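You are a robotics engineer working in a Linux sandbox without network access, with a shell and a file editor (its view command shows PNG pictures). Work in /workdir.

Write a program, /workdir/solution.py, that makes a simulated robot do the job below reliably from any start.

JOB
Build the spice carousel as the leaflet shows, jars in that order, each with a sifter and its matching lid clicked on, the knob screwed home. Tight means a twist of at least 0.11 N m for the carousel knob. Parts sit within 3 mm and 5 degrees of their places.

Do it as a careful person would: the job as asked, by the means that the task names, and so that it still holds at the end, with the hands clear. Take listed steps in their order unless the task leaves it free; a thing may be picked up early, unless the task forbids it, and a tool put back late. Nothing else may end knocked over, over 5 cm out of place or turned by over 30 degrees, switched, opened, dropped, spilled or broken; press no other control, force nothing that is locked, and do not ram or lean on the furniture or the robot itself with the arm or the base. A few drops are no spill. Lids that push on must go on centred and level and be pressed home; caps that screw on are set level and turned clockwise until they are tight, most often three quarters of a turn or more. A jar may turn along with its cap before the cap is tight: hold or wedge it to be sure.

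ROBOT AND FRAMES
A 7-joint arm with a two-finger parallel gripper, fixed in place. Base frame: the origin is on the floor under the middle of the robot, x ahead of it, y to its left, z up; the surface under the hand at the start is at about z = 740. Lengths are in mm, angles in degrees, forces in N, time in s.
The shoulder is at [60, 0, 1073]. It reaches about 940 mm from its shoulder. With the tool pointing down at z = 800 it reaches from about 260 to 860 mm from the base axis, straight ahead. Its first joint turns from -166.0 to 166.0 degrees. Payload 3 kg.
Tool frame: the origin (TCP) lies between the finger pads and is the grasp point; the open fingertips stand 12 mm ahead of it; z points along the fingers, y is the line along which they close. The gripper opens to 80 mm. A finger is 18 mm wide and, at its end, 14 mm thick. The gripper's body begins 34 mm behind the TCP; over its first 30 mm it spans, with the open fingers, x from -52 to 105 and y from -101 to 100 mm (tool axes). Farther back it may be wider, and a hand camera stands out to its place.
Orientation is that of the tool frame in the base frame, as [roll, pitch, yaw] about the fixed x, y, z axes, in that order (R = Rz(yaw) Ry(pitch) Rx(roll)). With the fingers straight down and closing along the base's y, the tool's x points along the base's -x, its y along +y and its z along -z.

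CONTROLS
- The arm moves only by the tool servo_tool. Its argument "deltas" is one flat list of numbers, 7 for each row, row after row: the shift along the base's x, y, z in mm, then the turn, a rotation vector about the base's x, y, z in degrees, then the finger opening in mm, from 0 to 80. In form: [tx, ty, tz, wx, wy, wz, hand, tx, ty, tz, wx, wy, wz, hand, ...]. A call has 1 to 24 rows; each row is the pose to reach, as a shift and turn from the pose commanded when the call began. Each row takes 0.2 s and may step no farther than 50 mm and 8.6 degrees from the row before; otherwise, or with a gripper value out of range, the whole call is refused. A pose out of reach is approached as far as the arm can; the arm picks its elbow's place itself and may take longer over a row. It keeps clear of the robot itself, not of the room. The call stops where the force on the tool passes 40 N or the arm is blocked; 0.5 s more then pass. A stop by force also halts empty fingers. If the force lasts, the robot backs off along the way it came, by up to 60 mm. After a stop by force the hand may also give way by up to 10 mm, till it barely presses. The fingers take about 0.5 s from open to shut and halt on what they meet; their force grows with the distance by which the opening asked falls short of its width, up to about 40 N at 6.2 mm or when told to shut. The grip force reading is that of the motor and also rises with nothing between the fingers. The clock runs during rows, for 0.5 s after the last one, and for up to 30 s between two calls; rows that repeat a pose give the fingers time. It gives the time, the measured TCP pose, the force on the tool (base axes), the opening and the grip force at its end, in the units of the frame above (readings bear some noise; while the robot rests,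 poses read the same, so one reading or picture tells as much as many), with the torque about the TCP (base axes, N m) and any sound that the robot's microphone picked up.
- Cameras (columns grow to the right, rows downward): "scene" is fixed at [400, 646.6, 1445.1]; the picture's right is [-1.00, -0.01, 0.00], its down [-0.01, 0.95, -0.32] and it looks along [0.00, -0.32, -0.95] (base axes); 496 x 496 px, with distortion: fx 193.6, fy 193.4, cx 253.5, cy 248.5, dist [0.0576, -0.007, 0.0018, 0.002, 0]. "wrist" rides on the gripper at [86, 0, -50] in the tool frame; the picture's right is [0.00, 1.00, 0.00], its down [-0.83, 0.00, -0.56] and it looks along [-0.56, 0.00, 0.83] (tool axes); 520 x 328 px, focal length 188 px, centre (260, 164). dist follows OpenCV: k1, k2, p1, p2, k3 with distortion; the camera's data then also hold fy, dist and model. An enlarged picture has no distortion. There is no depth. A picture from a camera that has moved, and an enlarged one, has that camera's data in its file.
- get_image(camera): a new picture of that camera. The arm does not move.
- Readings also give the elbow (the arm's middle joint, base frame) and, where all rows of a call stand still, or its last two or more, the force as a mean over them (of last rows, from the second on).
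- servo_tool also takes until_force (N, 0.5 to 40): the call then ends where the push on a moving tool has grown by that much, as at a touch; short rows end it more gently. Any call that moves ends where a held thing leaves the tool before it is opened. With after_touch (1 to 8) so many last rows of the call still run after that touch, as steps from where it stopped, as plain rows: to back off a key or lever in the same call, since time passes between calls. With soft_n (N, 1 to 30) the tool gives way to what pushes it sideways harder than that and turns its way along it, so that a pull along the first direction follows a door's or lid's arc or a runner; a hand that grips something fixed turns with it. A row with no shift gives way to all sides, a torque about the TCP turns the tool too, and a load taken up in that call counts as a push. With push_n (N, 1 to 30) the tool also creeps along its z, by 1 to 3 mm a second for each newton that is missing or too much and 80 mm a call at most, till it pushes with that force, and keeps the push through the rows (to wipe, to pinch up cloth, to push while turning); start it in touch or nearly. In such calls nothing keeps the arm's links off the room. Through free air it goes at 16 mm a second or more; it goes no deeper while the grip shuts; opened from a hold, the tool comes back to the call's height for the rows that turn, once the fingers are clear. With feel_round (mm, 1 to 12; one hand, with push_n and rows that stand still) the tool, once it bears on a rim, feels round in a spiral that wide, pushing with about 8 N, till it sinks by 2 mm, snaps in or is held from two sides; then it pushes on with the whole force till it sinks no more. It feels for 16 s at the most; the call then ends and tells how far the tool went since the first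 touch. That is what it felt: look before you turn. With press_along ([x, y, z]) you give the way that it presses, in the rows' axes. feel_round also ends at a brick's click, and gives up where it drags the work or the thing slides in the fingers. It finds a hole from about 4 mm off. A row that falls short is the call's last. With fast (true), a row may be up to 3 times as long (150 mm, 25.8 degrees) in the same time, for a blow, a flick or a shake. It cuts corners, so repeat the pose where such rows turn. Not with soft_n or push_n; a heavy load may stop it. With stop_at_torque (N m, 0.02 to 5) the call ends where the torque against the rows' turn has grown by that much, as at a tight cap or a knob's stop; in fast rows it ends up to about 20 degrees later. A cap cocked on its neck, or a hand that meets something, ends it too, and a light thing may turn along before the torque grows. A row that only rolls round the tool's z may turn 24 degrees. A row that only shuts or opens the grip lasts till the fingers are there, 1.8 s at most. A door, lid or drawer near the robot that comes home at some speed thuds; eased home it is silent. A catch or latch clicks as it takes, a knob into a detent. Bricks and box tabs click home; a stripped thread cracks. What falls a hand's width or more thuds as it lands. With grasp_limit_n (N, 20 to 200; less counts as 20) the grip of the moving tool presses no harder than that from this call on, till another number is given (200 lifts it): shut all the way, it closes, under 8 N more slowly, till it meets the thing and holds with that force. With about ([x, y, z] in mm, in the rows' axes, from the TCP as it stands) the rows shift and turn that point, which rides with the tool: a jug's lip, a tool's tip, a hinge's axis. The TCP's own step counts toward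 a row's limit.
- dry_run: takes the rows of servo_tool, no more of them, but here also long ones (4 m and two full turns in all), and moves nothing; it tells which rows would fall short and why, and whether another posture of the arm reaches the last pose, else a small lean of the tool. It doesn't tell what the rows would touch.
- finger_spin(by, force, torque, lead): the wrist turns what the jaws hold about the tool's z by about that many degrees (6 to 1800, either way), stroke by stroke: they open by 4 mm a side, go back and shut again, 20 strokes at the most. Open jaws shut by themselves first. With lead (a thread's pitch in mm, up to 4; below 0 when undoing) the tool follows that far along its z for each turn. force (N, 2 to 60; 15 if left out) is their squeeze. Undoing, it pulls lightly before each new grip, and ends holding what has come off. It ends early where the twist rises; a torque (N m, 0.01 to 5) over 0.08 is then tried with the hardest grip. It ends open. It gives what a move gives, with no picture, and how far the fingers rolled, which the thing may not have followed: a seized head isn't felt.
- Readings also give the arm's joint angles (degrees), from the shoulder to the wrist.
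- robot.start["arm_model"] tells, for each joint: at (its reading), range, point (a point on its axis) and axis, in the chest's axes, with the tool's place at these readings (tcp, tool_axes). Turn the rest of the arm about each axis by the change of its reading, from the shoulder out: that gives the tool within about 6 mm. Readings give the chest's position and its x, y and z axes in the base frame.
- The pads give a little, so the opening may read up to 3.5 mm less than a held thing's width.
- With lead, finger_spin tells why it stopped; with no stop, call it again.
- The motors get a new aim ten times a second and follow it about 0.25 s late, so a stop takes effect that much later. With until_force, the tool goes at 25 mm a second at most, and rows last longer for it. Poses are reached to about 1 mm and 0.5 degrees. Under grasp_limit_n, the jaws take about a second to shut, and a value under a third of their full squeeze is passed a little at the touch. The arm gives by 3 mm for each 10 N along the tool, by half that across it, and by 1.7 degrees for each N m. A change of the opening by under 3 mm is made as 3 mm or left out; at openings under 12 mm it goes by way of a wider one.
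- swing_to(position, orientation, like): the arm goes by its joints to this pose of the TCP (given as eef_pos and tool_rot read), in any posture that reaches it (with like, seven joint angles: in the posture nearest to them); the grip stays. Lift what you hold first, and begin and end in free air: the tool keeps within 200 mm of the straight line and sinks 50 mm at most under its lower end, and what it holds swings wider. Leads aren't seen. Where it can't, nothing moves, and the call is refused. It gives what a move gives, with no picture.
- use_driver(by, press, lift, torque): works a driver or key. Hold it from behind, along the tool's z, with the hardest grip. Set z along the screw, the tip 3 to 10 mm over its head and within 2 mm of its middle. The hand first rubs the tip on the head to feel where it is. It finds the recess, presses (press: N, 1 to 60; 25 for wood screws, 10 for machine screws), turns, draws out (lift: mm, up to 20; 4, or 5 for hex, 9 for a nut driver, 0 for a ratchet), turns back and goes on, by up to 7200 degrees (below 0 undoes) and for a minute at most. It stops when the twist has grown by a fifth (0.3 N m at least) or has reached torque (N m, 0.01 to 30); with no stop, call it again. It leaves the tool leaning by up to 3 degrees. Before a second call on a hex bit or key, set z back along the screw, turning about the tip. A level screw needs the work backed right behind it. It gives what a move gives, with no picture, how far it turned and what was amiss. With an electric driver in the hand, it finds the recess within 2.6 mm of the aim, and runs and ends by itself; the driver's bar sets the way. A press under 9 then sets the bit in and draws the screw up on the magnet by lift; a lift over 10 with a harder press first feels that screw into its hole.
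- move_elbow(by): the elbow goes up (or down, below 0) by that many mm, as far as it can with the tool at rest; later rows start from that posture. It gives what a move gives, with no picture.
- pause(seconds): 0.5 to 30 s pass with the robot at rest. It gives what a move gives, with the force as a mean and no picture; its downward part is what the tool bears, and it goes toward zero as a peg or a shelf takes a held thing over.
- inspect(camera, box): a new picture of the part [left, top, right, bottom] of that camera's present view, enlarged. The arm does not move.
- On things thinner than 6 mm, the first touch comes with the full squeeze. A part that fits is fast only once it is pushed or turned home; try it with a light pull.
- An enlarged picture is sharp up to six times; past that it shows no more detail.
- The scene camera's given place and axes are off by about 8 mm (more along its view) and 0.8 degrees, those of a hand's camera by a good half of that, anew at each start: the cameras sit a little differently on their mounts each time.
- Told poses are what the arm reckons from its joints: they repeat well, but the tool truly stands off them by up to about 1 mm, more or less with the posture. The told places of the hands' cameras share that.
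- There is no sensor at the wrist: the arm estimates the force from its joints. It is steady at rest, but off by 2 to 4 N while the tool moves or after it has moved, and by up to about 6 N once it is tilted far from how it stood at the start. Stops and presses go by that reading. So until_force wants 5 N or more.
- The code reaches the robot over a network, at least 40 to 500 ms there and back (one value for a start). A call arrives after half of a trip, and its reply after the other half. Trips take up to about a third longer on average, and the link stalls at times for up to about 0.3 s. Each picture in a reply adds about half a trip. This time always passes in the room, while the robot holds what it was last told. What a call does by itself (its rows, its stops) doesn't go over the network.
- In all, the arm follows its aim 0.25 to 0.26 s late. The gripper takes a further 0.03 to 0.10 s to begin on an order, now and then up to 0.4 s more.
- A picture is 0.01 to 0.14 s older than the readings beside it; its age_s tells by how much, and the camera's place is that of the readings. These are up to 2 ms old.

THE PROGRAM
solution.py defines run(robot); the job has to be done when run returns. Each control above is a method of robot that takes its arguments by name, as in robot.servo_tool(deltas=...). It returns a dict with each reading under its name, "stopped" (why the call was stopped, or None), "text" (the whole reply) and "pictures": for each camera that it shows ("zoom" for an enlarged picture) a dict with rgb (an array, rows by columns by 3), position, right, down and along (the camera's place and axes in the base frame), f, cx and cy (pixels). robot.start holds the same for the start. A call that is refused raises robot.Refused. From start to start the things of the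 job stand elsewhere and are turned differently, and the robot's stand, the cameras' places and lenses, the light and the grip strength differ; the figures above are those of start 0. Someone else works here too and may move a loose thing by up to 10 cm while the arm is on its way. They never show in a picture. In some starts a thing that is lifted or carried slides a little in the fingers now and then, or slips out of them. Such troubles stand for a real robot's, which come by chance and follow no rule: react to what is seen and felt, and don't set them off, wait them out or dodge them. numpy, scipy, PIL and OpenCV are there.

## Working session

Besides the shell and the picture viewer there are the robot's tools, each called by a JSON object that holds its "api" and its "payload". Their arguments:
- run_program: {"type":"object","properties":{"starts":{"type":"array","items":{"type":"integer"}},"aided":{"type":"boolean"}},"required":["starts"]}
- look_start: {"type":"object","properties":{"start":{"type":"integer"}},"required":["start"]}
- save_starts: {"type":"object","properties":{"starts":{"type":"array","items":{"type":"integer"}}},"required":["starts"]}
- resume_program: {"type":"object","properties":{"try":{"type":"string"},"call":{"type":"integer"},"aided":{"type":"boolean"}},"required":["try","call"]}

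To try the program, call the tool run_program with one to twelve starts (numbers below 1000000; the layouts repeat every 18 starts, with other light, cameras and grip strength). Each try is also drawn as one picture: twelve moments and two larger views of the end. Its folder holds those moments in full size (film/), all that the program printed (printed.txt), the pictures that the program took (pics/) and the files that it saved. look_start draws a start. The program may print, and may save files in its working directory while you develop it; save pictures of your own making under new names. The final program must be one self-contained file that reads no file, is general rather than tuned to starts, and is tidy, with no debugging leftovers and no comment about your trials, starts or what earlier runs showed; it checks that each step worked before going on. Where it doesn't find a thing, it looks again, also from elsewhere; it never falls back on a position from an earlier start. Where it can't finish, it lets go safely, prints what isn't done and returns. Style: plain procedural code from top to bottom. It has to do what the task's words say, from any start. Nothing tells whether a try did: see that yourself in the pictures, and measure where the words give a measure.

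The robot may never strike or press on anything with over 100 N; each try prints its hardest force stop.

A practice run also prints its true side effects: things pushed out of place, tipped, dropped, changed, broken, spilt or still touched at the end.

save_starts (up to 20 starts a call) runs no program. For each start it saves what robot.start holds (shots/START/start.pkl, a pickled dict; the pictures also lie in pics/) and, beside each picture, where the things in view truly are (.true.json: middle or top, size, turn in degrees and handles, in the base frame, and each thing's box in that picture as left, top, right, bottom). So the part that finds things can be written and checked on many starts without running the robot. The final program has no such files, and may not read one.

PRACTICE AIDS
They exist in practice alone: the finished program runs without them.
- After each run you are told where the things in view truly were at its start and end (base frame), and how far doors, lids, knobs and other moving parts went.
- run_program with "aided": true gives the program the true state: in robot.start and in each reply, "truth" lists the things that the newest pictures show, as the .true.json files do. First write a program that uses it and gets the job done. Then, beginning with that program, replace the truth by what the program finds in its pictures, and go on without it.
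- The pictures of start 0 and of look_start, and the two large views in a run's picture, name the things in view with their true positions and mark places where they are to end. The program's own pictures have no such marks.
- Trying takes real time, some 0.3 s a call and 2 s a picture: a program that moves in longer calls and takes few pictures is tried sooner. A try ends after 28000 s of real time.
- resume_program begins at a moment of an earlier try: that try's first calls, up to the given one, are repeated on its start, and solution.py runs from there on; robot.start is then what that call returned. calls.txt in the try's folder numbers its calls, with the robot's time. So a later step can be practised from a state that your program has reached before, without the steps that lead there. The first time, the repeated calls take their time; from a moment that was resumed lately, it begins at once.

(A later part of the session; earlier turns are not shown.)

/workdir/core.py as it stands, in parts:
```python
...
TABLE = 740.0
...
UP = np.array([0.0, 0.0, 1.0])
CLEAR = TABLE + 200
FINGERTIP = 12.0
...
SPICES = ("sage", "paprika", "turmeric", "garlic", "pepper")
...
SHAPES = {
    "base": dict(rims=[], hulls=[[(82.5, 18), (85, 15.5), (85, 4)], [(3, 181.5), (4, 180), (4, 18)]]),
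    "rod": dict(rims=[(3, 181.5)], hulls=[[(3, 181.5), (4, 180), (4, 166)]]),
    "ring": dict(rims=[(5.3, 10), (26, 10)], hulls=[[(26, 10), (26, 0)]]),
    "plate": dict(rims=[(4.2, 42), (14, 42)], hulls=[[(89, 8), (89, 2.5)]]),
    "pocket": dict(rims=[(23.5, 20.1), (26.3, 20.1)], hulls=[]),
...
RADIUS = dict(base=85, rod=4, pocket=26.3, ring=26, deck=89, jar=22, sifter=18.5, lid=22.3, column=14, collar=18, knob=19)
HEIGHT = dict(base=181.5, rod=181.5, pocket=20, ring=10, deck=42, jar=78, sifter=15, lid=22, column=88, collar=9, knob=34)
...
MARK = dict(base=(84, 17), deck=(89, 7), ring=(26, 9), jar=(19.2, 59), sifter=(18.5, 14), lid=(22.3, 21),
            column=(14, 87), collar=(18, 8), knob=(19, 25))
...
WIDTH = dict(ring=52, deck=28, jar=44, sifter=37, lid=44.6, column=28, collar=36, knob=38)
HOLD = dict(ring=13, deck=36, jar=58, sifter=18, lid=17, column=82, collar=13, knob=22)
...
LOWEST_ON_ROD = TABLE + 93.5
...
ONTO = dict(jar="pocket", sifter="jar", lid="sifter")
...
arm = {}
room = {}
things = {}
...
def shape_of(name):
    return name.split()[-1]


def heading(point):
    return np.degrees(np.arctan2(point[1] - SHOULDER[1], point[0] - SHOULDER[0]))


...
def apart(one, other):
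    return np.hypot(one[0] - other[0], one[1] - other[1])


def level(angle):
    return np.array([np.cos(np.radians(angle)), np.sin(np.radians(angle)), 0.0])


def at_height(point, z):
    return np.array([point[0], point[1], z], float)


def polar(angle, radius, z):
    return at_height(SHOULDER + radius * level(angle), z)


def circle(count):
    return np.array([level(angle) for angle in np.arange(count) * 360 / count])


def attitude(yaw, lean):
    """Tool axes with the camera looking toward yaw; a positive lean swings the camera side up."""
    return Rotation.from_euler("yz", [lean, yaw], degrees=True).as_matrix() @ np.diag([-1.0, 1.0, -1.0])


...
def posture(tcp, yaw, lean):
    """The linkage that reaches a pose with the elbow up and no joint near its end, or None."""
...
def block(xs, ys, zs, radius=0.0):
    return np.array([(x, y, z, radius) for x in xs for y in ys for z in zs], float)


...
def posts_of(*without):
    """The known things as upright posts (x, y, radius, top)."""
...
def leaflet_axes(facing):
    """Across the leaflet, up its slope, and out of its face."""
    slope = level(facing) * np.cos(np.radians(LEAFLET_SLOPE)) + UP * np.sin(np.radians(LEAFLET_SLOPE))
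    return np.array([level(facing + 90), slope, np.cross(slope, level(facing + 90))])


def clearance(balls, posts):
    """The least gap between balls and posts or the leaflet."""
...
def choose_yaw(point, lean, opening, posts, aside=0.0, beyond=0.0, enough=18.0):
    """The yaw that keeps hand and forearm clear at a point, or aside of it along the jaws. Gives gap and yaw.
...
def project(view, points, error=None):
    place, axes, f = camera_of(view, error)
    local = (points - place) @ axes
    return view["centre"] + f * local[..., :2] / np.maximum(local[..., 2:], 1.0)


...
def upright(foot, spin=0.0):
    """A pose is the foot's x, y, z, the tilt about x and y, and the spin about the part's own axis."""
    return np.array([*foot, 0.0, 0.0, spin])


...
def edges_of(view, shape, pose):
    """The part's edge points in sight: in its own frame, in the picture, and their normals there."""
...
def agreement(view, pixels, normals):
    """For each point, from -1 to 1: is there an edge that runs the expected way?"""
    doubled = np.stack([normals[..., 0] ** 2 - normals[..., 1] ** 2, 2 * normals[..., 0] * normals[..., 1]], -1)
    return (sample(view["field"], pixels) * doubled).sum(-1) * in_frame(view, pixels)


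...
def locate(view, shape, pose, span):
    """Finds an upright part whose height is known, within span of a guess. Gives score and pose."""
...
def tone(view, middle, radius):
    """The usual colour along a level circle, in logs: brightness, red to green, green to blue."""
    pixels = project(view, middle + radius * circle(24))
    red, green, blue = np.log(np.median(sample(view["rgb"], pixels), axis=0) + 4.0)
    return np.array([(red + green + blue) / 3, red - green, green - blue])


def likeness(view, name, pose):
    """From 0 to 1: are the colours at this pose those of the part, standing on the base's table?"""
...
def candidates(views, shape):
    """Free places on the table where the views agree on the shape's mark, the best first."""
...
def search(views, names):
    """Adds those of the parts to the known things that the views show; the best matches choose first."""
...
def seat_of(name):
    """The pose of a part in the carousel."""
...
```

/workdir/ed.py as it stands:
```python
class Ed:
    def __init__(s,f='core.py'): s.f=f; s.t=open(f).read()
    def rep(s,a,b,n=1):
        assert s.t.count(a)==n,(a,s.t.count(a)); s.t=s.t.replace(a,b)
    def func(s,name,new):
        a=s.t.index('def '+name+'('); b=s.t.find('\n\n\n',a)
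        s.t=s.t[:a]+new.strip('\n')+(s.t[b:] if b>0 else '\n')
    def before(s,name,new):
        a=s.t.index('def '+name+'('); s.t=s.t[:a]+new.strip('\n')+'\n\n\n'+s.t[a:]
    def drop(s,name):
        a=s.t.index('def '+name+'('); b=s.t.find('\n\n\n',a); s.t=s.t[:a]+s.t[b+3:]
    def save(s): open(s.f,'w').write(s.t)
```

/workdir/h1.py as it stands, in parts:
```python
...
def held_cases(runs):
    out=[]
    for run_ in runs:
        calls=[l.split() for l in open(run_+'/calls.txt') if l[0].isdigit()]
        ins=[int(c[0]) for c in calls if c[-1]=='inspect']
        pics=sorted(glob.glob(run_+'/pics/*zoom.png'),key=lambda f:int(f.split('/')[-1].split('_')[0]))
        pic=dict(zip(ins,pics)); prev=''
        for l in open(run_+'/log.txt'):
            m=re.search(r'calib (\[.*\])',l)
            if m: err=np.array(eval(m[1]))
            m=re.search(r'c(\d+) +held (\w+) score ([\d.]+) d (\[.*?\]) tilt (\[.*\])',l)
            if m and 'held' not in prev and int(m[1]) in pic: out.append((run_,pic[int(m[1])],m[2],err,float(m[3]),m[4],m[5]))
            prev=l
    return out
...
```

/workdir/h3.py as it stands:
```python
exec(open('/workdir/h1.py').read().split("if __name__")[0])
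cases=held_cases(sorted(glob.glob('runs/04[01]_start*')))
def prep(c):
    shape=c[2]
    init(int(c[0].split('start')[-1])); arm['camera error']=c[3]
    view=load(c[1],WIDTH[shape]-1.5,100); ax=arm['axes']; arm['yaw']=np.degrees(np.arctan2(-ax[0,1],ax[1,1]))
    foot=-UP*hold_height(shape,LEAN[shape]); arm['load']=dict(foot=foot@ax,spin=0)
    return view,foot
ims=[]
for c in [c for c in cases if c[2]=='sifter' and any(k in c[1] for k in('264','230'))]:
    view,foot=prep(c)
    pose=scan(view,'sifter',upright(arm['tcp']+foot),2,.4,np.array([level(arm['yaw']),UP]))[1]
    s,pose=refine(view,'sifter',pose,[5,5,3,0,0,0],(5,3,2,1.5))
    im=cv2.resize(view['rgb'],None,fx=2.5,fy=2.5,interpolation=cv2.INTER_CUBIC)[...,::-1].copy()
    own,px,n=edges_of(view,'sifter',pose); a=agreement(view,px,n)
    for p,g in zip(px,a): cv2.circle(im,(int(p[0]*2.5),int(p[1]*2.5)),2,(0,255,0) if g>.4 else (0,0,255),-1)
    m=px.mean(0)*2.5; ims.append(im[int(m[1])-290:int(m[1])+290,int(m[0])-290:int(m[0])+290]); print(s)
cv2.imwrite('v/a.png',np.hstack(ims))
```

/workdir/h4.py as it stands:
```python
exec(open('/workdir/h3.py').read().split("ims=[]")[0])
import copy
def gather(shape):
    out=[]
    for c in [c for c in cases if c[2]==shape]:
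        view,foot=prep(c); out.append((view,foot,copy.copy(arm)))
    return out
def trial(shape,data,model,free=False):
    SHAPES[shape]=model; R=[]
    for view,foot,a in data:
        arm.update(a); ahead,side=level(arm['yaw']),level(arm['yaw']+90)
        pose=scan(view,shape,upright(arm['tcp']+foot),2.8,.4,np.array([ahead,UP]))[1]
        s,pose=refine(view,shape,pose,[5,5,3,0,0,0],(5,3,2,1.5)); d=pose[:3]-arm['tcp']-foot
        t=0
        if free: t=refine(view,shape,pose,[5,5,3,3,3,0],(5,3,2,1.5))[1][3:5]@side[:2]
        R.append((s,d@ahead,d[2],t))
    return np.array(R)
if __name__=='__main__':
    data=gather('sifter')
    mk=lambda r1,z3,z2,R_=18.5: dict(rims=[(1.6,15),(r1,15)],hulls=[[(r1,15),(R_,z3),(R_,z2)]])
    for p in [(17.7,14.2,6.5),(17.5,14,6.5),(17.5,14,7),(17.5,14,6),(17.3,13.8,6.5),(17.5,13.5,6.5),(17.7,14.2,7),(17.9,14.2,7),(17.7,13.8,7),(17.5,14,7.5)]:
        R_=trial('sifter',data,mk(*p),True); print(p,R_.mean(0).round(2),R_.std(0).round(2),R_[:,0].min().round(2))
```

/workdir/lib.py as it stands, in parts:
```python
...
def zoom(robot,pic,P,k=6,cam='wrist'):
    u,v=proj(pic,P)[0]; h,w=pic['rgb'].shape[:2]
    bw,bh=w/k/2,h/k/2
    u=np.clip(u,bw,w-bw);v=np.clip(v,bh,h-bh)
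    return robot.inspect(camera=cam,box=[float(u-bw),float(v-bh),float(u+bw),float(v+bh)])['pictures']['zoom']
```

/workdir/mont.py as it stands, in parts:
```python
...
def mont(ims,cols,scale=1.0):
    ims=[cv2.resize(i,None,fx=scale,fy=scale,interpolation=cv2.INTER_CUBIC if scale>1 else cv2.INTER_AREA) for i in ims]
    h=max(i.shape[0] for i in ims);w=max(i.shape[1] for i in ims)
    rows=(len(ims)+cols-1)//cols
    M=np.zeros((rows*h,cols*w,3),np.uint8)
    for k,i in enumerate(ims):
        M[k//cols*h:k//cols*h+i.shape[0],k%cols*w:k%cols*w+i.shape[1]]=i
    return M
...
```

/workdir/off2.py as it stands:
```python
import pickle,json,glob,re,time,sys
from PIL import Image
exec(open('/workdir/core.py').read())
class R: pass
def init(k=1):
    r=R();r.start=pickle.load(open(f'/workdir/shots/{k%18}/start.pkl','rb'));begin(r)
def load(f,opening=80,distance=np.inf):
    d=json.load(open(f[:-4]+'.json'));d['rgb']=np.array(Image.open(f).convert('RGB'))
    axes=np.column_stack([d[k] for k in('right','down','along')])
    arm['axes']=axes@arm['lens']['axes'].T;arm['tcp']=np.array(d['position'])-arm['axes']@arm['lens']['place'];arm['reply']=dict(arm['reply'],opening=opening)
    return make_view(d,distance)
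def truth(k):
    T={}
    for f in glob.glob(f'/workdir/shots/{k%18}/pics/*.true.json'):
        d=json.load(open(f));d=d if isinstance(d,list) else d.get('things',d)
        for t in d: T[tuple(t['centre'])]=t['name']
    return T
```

```bash
cd /workdir && grep -v search runs/042_start61/log.txt | sed -n '/STATE sage jar/,/PLACED sage jar/p' | cut -c1-165 | grep -v "^ *[0-9.]* c[0-9]* *! " ; for s in 54 55 56 57 58 59 60 61 62 64 65; do echo $s $(grep calib runs/042_start$s/log.txt | cut -c20-) $(grep "held" runs/042_start$s/log.txt | grep -v "left the" | python -c "
import sys,re,numpy as np
d=np.array([eval(re.search(r'd (\[.*?\])',l[25:])[1]) for l in sys.stdin if 'knob' not in l]);print('held mean',d.mean(0).round(1),'sd',d.std(0).round(1))"); done
```

```text
 190.8 c95   STATE sage jar
 190.8 c95   pick sage jar [653.0, -474.0, 740.0] r759 ('turn 135 lean 25', [0.0, 0.0, 58.0])
 196.4 c98      see jar 20 score 0.67 d [-0.22, 0.78, 0.0]
 198.7 c100     see jar 6 score 0.66 d [-0.13, -0.15, 0.0]
 210.5 c105     held jar score 0.61 d [1.17, 0.12, -0.97] tilt [0.0, 0.0]
 210.5 c106     see pocket 7 score 0.88 d [0.46, -0.47, 0.0]
 217.8 c109     over turn 143 lean 23.5 F [10.7, -7.4, 10.9] open 43.4
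 219.3 c110     down left 17.5 foot 53.9 F [6.7, -4.4, -1.6] open 43.4
 227.7 c112     down left 9.1 foot 45.5 F [1.5, -1.4, 4.1] open 43.4
 246.8 c114     down left 8.5 foot 44.9 F [2.9, 0.7, 0.6] open 43.4
 264.1 c115  TROUBLE <run_path>.Trouble: it doesn't go on ['mount', 'put_on', 'lower'] [806.1, -162.6, 843.1] 43.4
 265.4 c116  set_down sage jar
 274.7 c119     down left 0.8 foot -0.3 F [2.2, -1.1, 0.1] open 43.4
 282.0 c123     see deck 115 score 0.87 d [-0.41, -0.24, -2.71]
 282.0 c123  STATE sage jar
 282.0 c123  pick sage jar [653.0, -472.0, 740.0] r758 ('turn 135 lean 25', [0.0, 0.0, 58.0])
 288.4 c126     see jar 20 score 0.68 d [0.92, -0.51, 0.0]
 290.8 c128     see jar 6 score 0.67 d [0.01, -0.02, 0.0]
 302.5 c133     held jar score 0.58 d [-0.57, 0.1, -0.7] tilt [0.0, 0.0]
 302.5 c134     see pocket 7 score 0.88 d [-0.24, 0.98, 0.0]
 309.8 c137     over turn 143 lean 23.3 F [8.5, -5.7, 9.2] open 43.7
 311.4 c138     down left 16.2 foot 51.9 F [4.1, -4.9, -0.3] open 43.7
 316.3 c140     down left 7.8 foot 43.6 F [0.3, -0.8, 4.2] open 43.7
 328.6 c145     see jar 9 score 0.63 d [-1.27, -2.35, 0.0]
 328.6 c145  PLACED sage jar
54 [5.25, 1.2, -0.02, 0.32, 0.18, -0.23, -0.34]
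55 [2.37, -0.69, 3.84, 0.26, -0.14, -0.24, -0.42]
56 [2.13, -2.92, 3.54, 0.17, -0.11, 0.24, -0.07] held mean [-0.2 0. 0.2] sd [0.6 0.3 0.5]
57 [2.77, -4.03, -6.93, 0.03, 0.62, -0.12, -0.38] held mean [ 0.2 0.1 -0.3] sd [0.4 0.3 0.4]
58 [0.51, -1.69, -2.44, 0.46, -0.42, -0.14, -1.2] held mean [ 1.7 0.8 -2.4] sd [1.7 0.6 1.1]
59 [-2.77, -5.39, -5.55, 0.27, -0.27, -0.18, -0.55]
60 [4.54, -3.01, 0.41, 0.02, -0.16, -0.08, -0.68]
61 [1.18, -4.98, 6.39, -0.01, -0.17, 0.42, -0.52]
62 [-0.78, 0.92, -1.52, 0.23, 0.04, -0.27, -0.78]
64 [-1.54, 0.99, 5.13, 0.01, -0.66, -0.01, -0.53] held mean [ 0.5 0.1 -1.1] sd [0.4 0.3 0.3]
65 [1.84, -4.52, 2.21, -0.11, -0.03, 0.46, -0.1] held mean [-0.1 0. -0. ] sd [0. 0.2 0.4]Traceback (most recent call last):
  File "<string>", line 3, in <module>
    d=np.array([eval(re.search(r'd (\[.*?\])',l[25:])[1]) for l in sys.stdin if 'knob' not in l]);print('held mean',d.mean(0).round(1),'sd',d.std(0).round(1))
                     ~~~~~~~~~~~~~~~~~~~~~~~~~~~~~~~~^^^
TypeError: 'NoneType' object is not subscriptable
Traceback (most recent call last):
  File "<string>", line 3, in <module>
    d=np.array([eval(re.search(r'd (\[.*?\])',l[25:])[1]) for l in sys.stdin if 'knob' not in l]);print('held mean',d.mean(0).round(1),'sd',d.std(0).round(1))
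                     ~~~~~~~~~~~~~~~~~~~~~~~~~~~~~~~~^^^
TypeError: 'NoneType' object is not subscriptable
Traceback (most recent call last):
  File "<string>", line 3, in <module>
    d=np.array([eval(re.search(r'd (\[.*?\])',l[25:])[1]) for l in sys.stdin if 'knob' not in l]);print('held mean',d.mean(0).round(1),'sd',d.std(0).round(1))
                     ~~~~~~~~~~~~~~~~~~~~~~~~~~~~~~~~^^^
TypeError: 'NoneType' object is not subscriptable
Traceback (most recent call last):
  File "<string>", line 3, in <module>
    d=np.array([eval(re.search(r'd (\[.*?\])',l[25:])[1]) for l in sys.stdin if 'knob' not in l]);print('held mean',d.mean(0).round(1),'sd',d.std(0).round(1))
                     ~~~~~~~~~~~~~~~~~~~~~~~~~~~~~~~~^^^
TypeError: 'NoneType' object is not subscriptable
Traceback (most recent call last):
  File "<string>", line 3, in <module>
    d=np.array([eval(re.search(r'd (\[.*?\])',l[25:])[1]) for l in sys.stdin if 'knob' not in l]);print('held mean',d.mean(0).round(1),'sd',d.std(0).round(1))
                     ~~~~~~~~~~~~~~~~~~~~~~~~~~~~~~~~^^^
TypeError: 'NoneType' object is not subscriptable
Traceback (most recent call last):
  File "<string>", line 3, in <module>
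    d=np.array([eval(re.search(r'd (\[.*?\])',l[25:])[1]) for l in sys.stdin if 'knob' not in l]);print('held mean',d.mean(0).round(1),'sd',d.std(0).round(1))
                     ~~~~~~~~~~~~~~~~~~~~~~~~~~~~~~~~^^^
TypeError: 'NoneType' object is not subscriptable
```

```bash
cd /workdir && cat > st.py <<'E'
"""st.py RUNGLOB: statistics of held offsets, second looks and incidents."""
import sys,re,glob,numpy as np
for f in sorted(glob.glob(f'/workdir/runs/{sys.argv[1]}/log.txt')):
    t=open(f).read()
    H=[(m[1],float(m[2]),eval(m[3]),eval(m[4])) for m in re.finditer(r'held (\w+) score ([\d.]+) d (\[.*?\]) tilt (\[.*\])',t)]
    d=np.array([h[2] for h in H if h[0]!='knob']).reshape(-1,3)
    if not len(d): print(f.split('/')[-2],'-'); continue
    med=np.median(d,0)
    odd=[f"{h[0]}{np.round(h[2],1).tolist()}t{h[3][1]}" for h in H if np.linalg.norm(h[2]-med)>2 or abs(h[3][1])>2]
    F=[float(np.linalg.norm(eval(m[1]))) for m in re.finditer(r'over turn.*?F (\[.*?\])',t)]
    print(f.split('/')[-2],'held med',med.round(1),'feel',t.count('since the first'),'Fover %.1f'%max(F,default=0),' '.join(odd).replace(', ',','))
E
python st.py '042*'; grep -A12 "STATE knob" runs/042_start{55,60,62}/log.txt | grep "held\|see rod\|down\|since" | cut -c10-150
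```

```text
042_start54 held med [ 0.2 -0.4 -0.3] feel 1 Fover 4.6 
042_start55 held med [ 0.5  0.1 -0.6] feel 1 Fover 3.5 
042_start56 held med [-0.2 -0.1  0.2] feel 0 Fover 3.7 collar[1.4,0.6,-1.0]t0.0 knob[2.5,0.2,-1.4]t0.0
042_start57 held med [ 0.3 -0.  -0.3] feel 0 Fover 3.2 knob[0.1,0.3,-0.3]t2.6
042_start58 held med [ 1.2  0.9 -2.4] feel 1 Fover 4.4 jar[7.5,-0.7,0.7]t-5.1 jar[2.8,-0.1,-4.8]t0.0
042_start59 held med [ 0.5  0.4 -1.1] feel 1 Fover 2.6 knob[-1.0,2.4,-0.6]t6.1 knob[2.7,0.6,-1.8]t0.0
042_start60 held med [ 0.5  0.4 -1.1] feel 3 Fover 3.5 knob[3.7,-0.7,-1.4]t0.0
042_start61 held med [ 0.3  0.1 -0.8] feel 5 Fover 17.0 
042_start62 held med [ 0.4  0.1 -0.9] feel 1 Fover 3.1 ring[1.7,0.5,-2.6]t0.0 knob[2.4,0.6,-0.6]t0.0
042_start63 -
042_start64 held med [ 0.4  0.2 -1.1] feel 0 Fover 4.1 knob[4.9,-0.1,-1.8]t-6.4 knob[0.1,-0.4,-0.8]t3.2
042_start65 held med [-0.1  0.1  0.2] feel 0 Fover 2.3 
start55/log.txt- 714.5 c471     held knob score 0.82 d [1.34, -0.05, -1.55] tilt [0.0, 0.0]
start55/log.txt- 714.5 c472     see rod 7 score 0.69 d [0.27, 0.35, 0.0]
start55/log.txt- 720.2 c476     down left 4.9 foot 178.9 F [-0.9, 1.8, -0.7] open 36.8
start55/log.txt- 727.6 c477     ! [640.2, -22.6, 937.9] F [5.0, 2.3, -1.9] open 36.8 ['the tool went since the first touch: [-0.6, -0.3, -3.9
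start60/log.txt- 825.6 c436     held knob score 0.82 d [3.73, -0.68, -1.44] tilt [0.0, 0.0]
start60/log.txt- 825.6 c437     see rod 7 score 0.74 d [-0.05, -0.25, 0.0]
start60/log.txt- 833.3 c441     down left 6.0 foot 180.0 F [0.8, -0.4, 2.5] open 36.7
start60/log.txt- 838.1 c442     ! [389.0, 402.8, 937.4] F [3.5, 0.9, 2.2] open 36.6 ['the tool went since the first touch: [-3.8, -0.5, -5.9]
start62/log.txt- 801.0 c472     held knob score 0.81 d [2.35, 0.64, -0.63] tilt [0.0, 0.0]
start62/log.txt- 801.0 c473     see rod 7 score 0.78 d [0.52, 0.02, 0.0]
start62/log.txt- 807.8 c477     down left 6.4 foot 180.4 F [-0.7, 1.4, 1.5] open 36.6
start62/log.txt- 811.2 c478     ! [625.5, -71.2, 937.8] F [-0.5, 1.2, 0.8] open 36.6 ['the tool went since the first touch: [2.2, 1.4, -6.0]'
```

```bash
cd /workdir && sed -i "s/runs\/04\[01\]_start\*/runs\/04[012]_start*/" h3.py h2.py && cat > h5.py <<'E'
exec(open('/workdir/h3.py').read().split("ims=[]")[0])
def draw(view,shape,pose,z=1.6,half=230):
    im=cv2.resize(view['rgb'],None,fx=z,fy=z,interpolation=cv2.INTER_CUBIC)[...,::-1].copy()
    own,px,n=edges_of(view,shape,pose); a=agreement(view,px,n)
    for p,g in zip(px,a): cv2.circle(im,(int(p[0]*z),int(p[1]*z)),2,(0,255,0) if g>.4 else (0,0,255),-1)
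    m=(px.max(0)+px.min(0))/2*z
    return cv2.getRectSubPix(im,(2*half,2*half),(float(m[0]),float(m[1])))
if __name__=='__main__':
    ims=[]
    for c in [c for c in cases if c[2]=='knob' and c[0][-2:] in('60','64','57','59')][:6]:
        view,foot=prep(c)
        pose=upright(arm['tcp']+foot+0.5*level(arm['yaw'])-UP)
        ims.append(draw(view,'knob',pose,1.6,200)); print(c[1],c[4:])
    import mont; cv2.imwrite('v/a.png',mont.mont(ims,3))
E
OMP_NUM_THREADS=1 python h5.py
```

```text
runs/042_start57/pics/557_zoom.png (0.82, '[0.13, 0.29, -0.34]', '[-0.5, 2.6]')
runs/042_start59/pics/482_zoom.png (0.91, '[-0.95, 2.38, -0.58]', '[-2.6, 6.1]')
runs/042_start59/pics/501_zoom.png (0.84, '[2.67, 0.61, -1.81]', '[0.0, 0.0]')
runs/042_start60/pics/486_zoom.png (0.82, '[3.73, -0.68, -1.44]', '[0.0, 0.0]')
runs/042_start64/pics/496_zoom.png (0.83, '[4.87, -0.14, -1.81]', '[-0.5, -6.4]')
runs/042_start64/pics/518_zoom.png (0.94, '[0.07, -0.44, -0.81]', '[-0.0, 3.2]')
```

View /workdir/v/a.png

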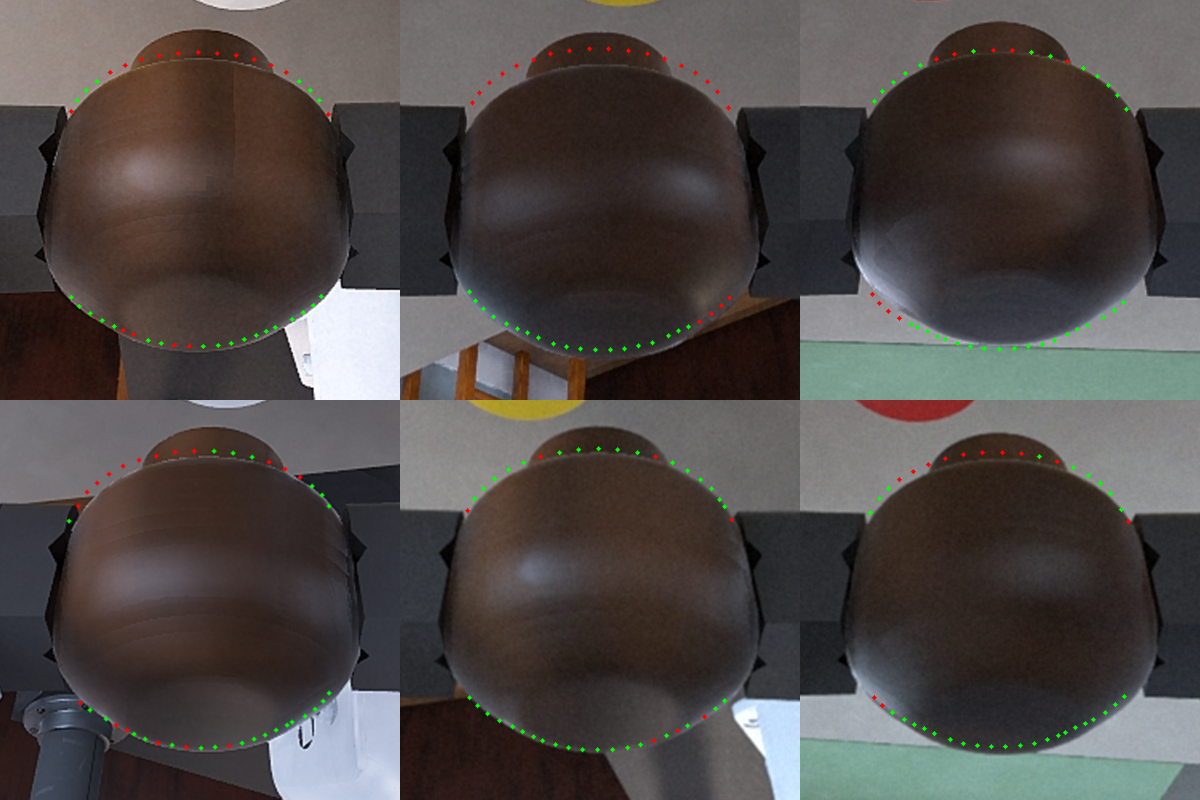

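```bash
cd /workdir && python - <<'E'
from ed import Ed
e=Ed()
e.before('outline','''
def hidden(shape, points, eye):
    """Which points of an opaque part lie behind its own body, in its own frame."""
    rays = (eye - points) / np.linalg.norm(eye - points, axis=1)[:, None]
    path = points[:, None] + rays[:, None] * np.arange(1.0, 30.0)[:, None]
    behind = np.zeros(len(points), bool)
    for hull in SHAPES[shape]["hulls"] * (shape not in ("jar", "base")):
        radii, heights = np.transpose(hull[::-1])
        behind |= (np.linalg.norm(path[..., :2], axis=2) < np.interp(path[..., 2], heights, radii, 0, 0) - 0.6).any(1)
    return behind
''')
e.rep('''                    tangents.append(np.tile(dr * out + dz * UP, (count, 1)) / np.hypot(dr, dz))
    return np.vstack(points), np.vstack(tangents)''','''                    tangents.append(np.tile(dr * out + dz * UP, (count, 1)) / np.hypot(dr, dz))
    shown = ~hidden(shape, np.vstack(points), eye)
    return np.vstack(points)[shown], np.vstack(tangents)[shown]''')
e.save()
E
cat > h6.py <<'E'
exec(open('/workdir/h4.py').read().split("if __name__=='__main__':\n    data")[0])
data=gather('knob'); runs=[c[0] for c in cases if c[2]=='knob']
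med=np.array([np.median([eval(c[5]) for c in cases if c[0]==r and c[2] in('lid','jar','column','collar')],0)[[0,2]] for r in runs])
mk=lambda p: dict(rims=[],hulls=[[(p[0],34),(p[1],30.7),(19,p[2]),(19,p[3]),(p[4],12)],[(p[5],12),(p[5],0)]])
def cost(p):
    R_=trial('knob',data,mk(p)); e=R_[:,1:3]-med
    return -R_[:,0].mean()+0.05*np.sqrt((e**2).sum(1)).mean(),R_,e
p=np.array([10,16,26,14,18.4,10.]); best=cost(p)[0]
for step in (0.8,0.4,0.2):
    for k in range(6):
        for s in (1,-1):
            while True:
                q=p.copy(); q[k]+=s*step*(2 if k in(0,2,3) else 1)
                if q[3]<12.3 or q[4]>18.9: break
                c=cost(q)[0]
                if c<best: best,p=c,q
                else: break
    print(step,p.round(2),round(best,3),flush=True)
c,R_,e=cost(p); print(R_[:,0].round(2)); print(e.round(1).T); print(trial('knob',data,mk(p),True)[:,3].round(1))
E
OMP_NUM_THREADS=1 timeout 550 python h6.py
```

```text
0.8 [10. 16. 26. 14. 16. 10.] -0.806
0.4 [10.  16.  27.6 14.  16.  10. ] -0.807
0.2 [10.  16.  27.2 13.6 16.2 10. ] -0.812
[0.81 0.76 0.89 0.92 0.87 0.83 0.84 0.82 0.93 0.79 0.82 0.84 0.83 0.93]
[[-0.3 -0.   0.1  0.  -0.2  1.8  0.1  1.4  0.7  0.1  0.2  0.2 -0.5 -0.2]
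 [-0.2 -0.2 -0.7 -0.3 -0.2 -1.6 -0.   0.8 -0.8  0.6 -0.5  0.4  0.6  0.8]]
[0.3 1.2 0.8 1.4 0.3 0.  0.3 0.6 0.5 0.2 0.1 1.3 1.1 0.9]
```

```bash
cd /workdir && python - <<'E'
from ed import Ed
e=Ed()
e.rep('''dict(rims=[], hulls=[[(10, 34), (16, 30.7), (19, 26), (19, 14), (18.4, 12)]])''','''dict(rims=[], hulls=[[(10, 34), (16, 30.7), (19, 27), (19, 13.6), (16.2, 12)], [(10, 12), (10, 0)]])''')
e.func('hand_balls','''
def hand_balls(tcp, yaw, lean, opening):
    """The fingers, palm, camera and wrist as balls (x, y, z, radius), too close together for the rod to pass."""
    gap, palm = opening / 2, np.linspace(-93, 93, 14)
    balls = np.vstack([
        block((-9, 0, 9), (-gap - 14, -gap, gap, gap + 14), (-8, FINGERTIP)),
        block((-10, 0, 10), (-gap - 26, gap + 26), (-28,)),
        block((-11, 0, 11), palm, (-44,), 9),
        block((-12, 12), palm, (-60, -76), 11),
        block((-15, 15), palm, (-94, -112), 12),
        block((-44, -32), (-9, 9), (-57, -73, -89), 9),
        block((35, 50, 65, 80), (0,), (-84,), 10),
        *(block((x,), (-11, 0, 11), (z,), 5) for x, z in ((80, -71), (91, -65), (101, -60), (109, -71), (117, -82))),
        block((0,), (0,), (-150, -205), 50),
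        block((0,), (-65, 65), (-150,), 35)])
    balls[:, :3] = balls[:, :3] @ attitude(yaw, lean).T + tcp
    return balls


def least_height(lean):
    """How far the leaning hand reaches below the tool's point."""
    balls = hand_balls(np.zeros(3), 0, lean, 0)
    return float((balls[:, 3] - balls[:, 2]).max())
''')
e.func('hold_height','''
def hold_height(shape, lean):
    return max(HOLD[shape], least_height(lean) + (7 if shape == "sifter" else 2))
''')
e.save()
E
cat > f1.py <<'E'
exec(open('/workdir/off2.py').read())
init(1)
print([round(least_height(l),1) for l in (-40,-35,-25,0,25,38,50,55,60,65,70,80)])
for r,lf in ((500,820),(640,815),(692,806),(720,806)):
    things.clear(); room['leaflet']=(polar(0,lf,TABLE),leaflet_axes(0))
    things['base']=upright(polar(0,r,TABLE)); things['deck']=upright(polar(0,r,TABLE+28))
    for shape,beyond in (('jar',15),('lid',10)):
        line=''
        for al in (0,12,24,36,48,60,90,120,150,180,-120,-60,-48,-36,-24,-12):
            things['deck'][5]=al
            for sp in SPICES[1:]: things[sp+' lid']=seat_of(sp+' lid')
            seat=seat_of('sage '+shape); posts=posts_of()
            gap,yaw=choose_yaw(seat[:3]+UP*hold_height(shape,25),25,WIDTH[shape]+9,posts,beyond=beyond,enough=12)
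            line+=f' {al}:{gap:.0f}@{(yaw or 0)-heading(seat):.0f}'
        print(r,shape,line)
    things.pop('deck')
    for sp in SPICES[1:]: things.pop(sp+' lid')
    p=polar(0,r,LOWEST_ON_ROD)
    for bey in (114,60):
        print('  deck yaws',bey,[y for y in range(-105,203,15) if posture(p,y,38) and posture(at_height(p,CLEAR+45)+bey*level(y),y,38) and clearance(hand_balls(p,y,38,37),np.zeros((0,4)))>10])
E
OMP_NUM_THREADS=1 python f1.py
```

```text
[24.0, 15.0, 14.7, 12.0, 14.7, 15.0, 14.6, 14.3, 18.6, 24.8, 30.9, 42.4]
500 jar  0:5@0 12:5@15 24:5@15 36:5@38 48:5@38 60:5@60 90:5@90 120:5@120 150:5@142 180:5@172 -120:5@-105 -60:5@-60 -48:5@-38 -36:5@-38 -24:5@-15 -12:5@-15
500 lid  0:11@75 12:10@82 24:11@-52 36:10@105 48:10@-30 60:10@127 90:11@7 120:10@38 150:9@75 180:11@105 -120:10@-38 -60:10@22 -48:10@30 -36:10@-105 -24:11@52 -12:10@-82
  deck yaws 114 [-105, -90, -75, -60, -45, -30, -15, 0, 15, 30, 45, 60, 75, 90, 105, 120, 135, 150, 165]
  deck yaws 60 [-105, -90, -75, -60, -45, -30, -15, 0, 15, 30, 45, 60, 75, 90, 105, 120, 135, 150, 165]
640 jar  0:-4@38 12:-2@38 24:3@38 36:5@38 48:5@38 60:5@60 90:5@90 120:5@120 150:5@142 180:5@172 -120:4@-105 -60:5@-60 -48:5@-38 -36:5@-38 -24:3@-38 -12:-2@-38
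640 lid  0:11@75 12:9@82 24:11@-52 36:10@105 48:11@-30 60:9@-15 90:9@8 120:9@38 150:10@75 180:11@105 -120:10@172 -60:9@15 -48:11@30 -36:10@-105 -24:11@52 -12:9@-82
  deck yaws 114 [-105, -90, -75, 75, 90, 105, 120, 135, 150, 165, 180]
  deck yaws 60 [-105, -90, -75, -60, -45, 45, 60, 75, 90, 105, 120, 135, 150, 165, 180]
692 jar  0:-6@75 12:-6@-75 24:-6@-68 36:-2@68 48:3@60 60:5@60 90:5@90 120:5@120 150:5@142 180:5@172 -120:4@-105 -60:5@-60 -48:3@-60 -36:-2@-68 -24:-6@68 -12:-6@75
692 lid  0:11@75 12:9@82 24:11@98 36:9@105 48:11@120 60:9@128 90:10@158 120:9@45 150:10@75 180:11@105 -120:10@172 -60:6@-52 -48:5@-82 -36:9@-105 -24:11@-98 -12:9@-82
  deck yaws 114 [-105, -90, -75, 75, 90, 105, 120, 135, 150, 165, 180]
  deck yaws 60 [-105, -90, -75, 75, 90, 105, 120, 135, 150, 165, 180]
720 jar  0:-6@90 12:-6@90 24:-6@98 36:-6@105 48:-4@82 60:3@75 90:5@90 120:5@120 150:5@142 180:5@172 -120:4@-105 -60:3@-75 -48:-4@-82 -36:-6@-105 -24:-6@-98 -12:-6@-90
720 lid  0:-2@90 12:8@90 24:11@98 36:9@105 48:11@120 60:9@128 90:10@158 120:9@45 150:10@75 180:11@105 -120:9@-45 -60:5@-90 -48:5@-82 -36:9@-105 -24:11@-98 -12:8@-90
  deck yaws 114 [-105, -90, 90, 105, 120, 135, 150, 165, 180]
  deck yaws 60 [-105, -90, -75, 75, 90, 105, 120, 135, 150, 165, 180]
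```

```bash
cd /workdir && sed -i "s/for sp in SPICES\[1:\]: things\[sp+' lid'\]=seat_of(sp+' lid')/for sp in SPICES[1:]: things[sp+' top']=None; things.pop(sp+' top'); things.pop(sp+' jar',0); things[sp+' '+shape]=seat_of(sp+' '+shape)/; s/((500,820),(640,815),(692,806),(720,806))/((640,815),(692,806),(720,806))/; /deck yaws/d; /for bey in/d" f1.py && OMP_NUM_THREADS=1 python f1.py | grep jar; python - <<'E'
import re,glob
for f in sorted(glob.glob('/workdir/runs/042*/log.txt')):
    t=open(f).read()
    print(f[-13:-8],[ (m[1],m[2]) for m in re.finditer(r'see pocket.*?over turn (-?\d+) lean ([\d.]+)',t,re.S)])
E
```

```text
640 jar  0:5@82 12:5@45 24:5@52 36:5@68 48:5@15 60:5@22 90:5@52 120:5@82 150:5@112 180:5@150 -120:5@-82 -60:5@-22 -48:5@-15 -36:5@-68 -24:5@-52 -12:5@-45
692 jar  0:5@82 12:4@90 24:4@105 36:5@68 48:5@75 60:5@90 90:5@52 120:5@82 150:5@112 180:5@150 -120:5@-82 -60:5@-90 -48:5@-75 -36:5@-68 -24:4@-105 -12:4@-90
720 jar  0:-6@90 12:-0@98 24:4@105 36:4@112 48:4@128 60:5@90 90:5@120 120:5@82 150:5@112 180:5@150 -120:5@-82 -60:5@-90 -48:3@-82 -36:1@-82 -24:4@-105 -12:-0@-98
art54 [('-60', '25.1'), ('75', '24.9'), ('150', '25.1'), ('-105', '24.7'), ('-60', '24.9')]
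art55 [('-60', '25.1'), ('105', '25.0'), ('143', '24.8'), ('-106', '25.0'), ('-105', '25.1')]
art56 [('38', '25.0'), ('67', '25.3'), ('143', '24.8'), ('-105', '24.6'), ('-68', '25.0')]
art57 [('23', '25.0'), ('60', '24.8'), ('127', '25.1'), ('135', '24.8'), ('-82', '25.2')]
art58 [('-83', '24.9'), ('61', '29.9'), ('135', '25.0'), ('127', '24.8'), ('-97', '24.7')]
art59 [('68', '24.9'), ('105', '25.3'), ('172', '25.0'), ('-75', '24.9'), ('-37', '24.9')]
art60 [('22', '25.1'), ('60', '24.9'), ('128', '24.8'), ('135', '25.1'), ('-82', '25.0')]
art61 [('143', '23.5'), ('143', '23.3'), ('128', '24.7'), ('172', '24.9'), ('-90', '25.0'), ('-105', '25.0')]
art62 [('52', '25.3'), ('120', '25.1'), ('158', '24.9'), ('-98', '24.7'), ('-53', '24.8')]
art63 []
art64 [('30', '25.0'), ('98', '24.9'), ('165', '24.9'), ('-83', '25.1'), ('-105', '24.8')]
art65 [('-90', '25.0')]
```

```bash
cd /workdir && python - <<'E'
from ed import Ed
e=Ed()
e.rep('''    beyond = RADIUS[shape] + (-10 if shape == "knob" else 25)
''','''    beyond = 18 if shape in ONTO else RADIUS[shape] + (-10 if shape == "knob" else 25)
''')
e.rep("    if gap < -2:\n","    if gap < 0:\n")
e.save()
E
cat > s1.py <<'E'
exec(open('/workdir/off2.py').read())
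def survey_views(run_):
    init(int(run_.split('start')[-1]))
    t=open(f'runs/{run_}/log.txt').read()
    arm['camera error']=np.array(eval(re.search(r'calib (\[.*\])',t)[1]))
    pics=sorted(glob.glob(f'runs/{run_}/pics/*zoom.png'),key=lambda f:int(f.split('/')[-1].split('_')[0]))
    views=[load(f) for f in pics[:11]]
    m=re.search(r"search \d+ (\{'base.*\})",t); b=eval(m[1])
    things['base']=upright([*b['base'],TABLE]); base=things['base'][:3]
    room["table tone"] = tone(min(views, key=lambda view: apart(view["place"], base)), base, 125)
    return views
if __name__=='__main__':
    import mont
    ims=[]
    for run_,name,xy in (('042_start63','sage jar',(903,-319)),('042_start57','ring',(789,451))):
        views=survey_views(run_); shape=shape_of(name); pose=upright([*xy,TABLE])
        for v in sorted(views,key=lambda v:apart(v['place'],pose))[:3]:
            p=project(v,pose[:3]+UP*HEIGHT[shape]/2); s,q=locate(v,shape,pose,5)
            print(name,p.round(),round(s,2),round(likeness(v,name,q),2),(q-pose)[:2].round(1), (tone(v,q[:3]+UP*MARK[shape][1],9)-tone(v,q[:3],RADIUS[shape]+22)).round(2),(tone(v,q[:3],RADIUS[shape]+22)-room['table tone']).round(2))
            ims.append(cv2.resize(cv2.getRectSubPix(v['rgb'][...,::-1].copy(),(150,120),(float(p[0]),float(p[1]))),None,fx=2.5,fy=2.5,interpolation=cv2.INTER_CUBIC))
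        print([ (k,apart(c,pose).round()) for k,c in enumerate(candidates(views,shape)) if apart(c,pose)<25])
    cv2.imwrite('v/a.png',mont.mont(ims,3))
E
OMP_NUM_THREADS=1 python s1.py; grep -m1 -A12 "TROUBLE" runs/042_start57/log.txt | cut -c1-170; head -3 runs/042_start57/log.txt | cut -c1-170
```

```text
sage jar [ 40. 161.] 0.4 0.7 [1.9 1.8] [-0.09 -0.18  0.14] [-0.43 -0.04  0.13]
sage jar [ 45. 357.] 0.0 0.27 [0. 0.] [ 0.03 -0.01 -0.01] [-0.29  0.01 -0.  ]
sage jar [ 84. -27.] 0.26 0.38 [3.  8.7] [ 0.01 -0.06  0.02] [-0.58  0.03  0.  ]
[(7, np.float64(3.0))]
ring [ 91. 209.] 0.72 0.48 [-0.1  1.3] [-0.04 -0.09 -0.11] [ 0.26 -0.02 -0.06]
ring [101. 371.] 0.0 0.14 [0. 0.] [ 0.04  0.   -0.01] [ 0.16 -0.01 -0.02]
ring [119.  53.] 0.74 0.48 [1.1 1.3] [-0.04 -0.1  -0.1 ] [ 0.37 -0.02 -0.06]
[(9, np.float64(3.0))]
 156.1 c86   TROUBLE <run_path>.Trouble: the rod isn't where it was ['mount', 'put_on', 'line_up'] [529.4, 141.2, 963.4] 50.3
 158.2 c87   set_down ring
 166.6 c90      down left 0.6 foot -0.4 F [-0.6, -0.6, 0.4] open 50.3
 173.9 c94      elbow [56.0, 22.6, -31.6, 97.7, -23.4, 70.7, -70.6] -> [56.0, 22.7, -31.6, 97.7, -23.4, 70.7, -70.6] [0.1, 0.1, -0.3]
 174.8 c95      see base 115 score 0.89 d [-10.01, -10.47, 0.0]
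 174.8 c95   STATE ring
 174.8 c95   pick ring [789.0, 450.0, 740.0] r857 ('turn 180 lean 38', [0.0, 0.0, 17.0])
 180.4 c98      see ring 20 score 0.92 d [-0.12, 0.22, 0.0]
 182.0 c100     see ring 6 score 0.87 d [0.14, 0.14, 0.0]
 190.9 c105     elbow [126.9, 12.7, -115.5, 160.5, -27.4, -14.9, -144.2] -> [126.9, 12.7, -115.4, 160.5, -27.4, -15.0, -144.2] [0.3, 0.2, 0.4]
 191.8 c106     held ring score 0.90 d [0.21, 0.6, -0.68] tilt [0.0, 0.0]
 191.8 c107     see rod 7 score 0.57 d [0.66, 0.84, 0.0]
 196.0 c110     over turn 172 lean 38.2 F [1.1, -1.6, -0.2] open 50.3
   4.8 c2       elbow [-13.0, 23.1, -34.5, 98.0, -21.9, 70.1, -71.5] -> [-13.0, 23.0, -34.5, 98.0, -22.0, 70.2, -71.4] [-0.3, 0.1, 0.5]
   7.7 c5       elbow [-3.7, 21.7, -27.6, 97.9, -25.0, 70.9, -69.8] -> [-3.7, 21.7, -27.6, 97.9, -25.0, 71.0, -69.7] [0.1, 0.1, 0.0]
  25.0 c22      elbow [69.4, 22.2, 27.6, 95.8, -43.2, 80.0, -59.4] -> [69.3, 22.2, 27.6, 95.8, -43.2, 79.9, -59.4] [0.4, 0.0, 0.1]
```

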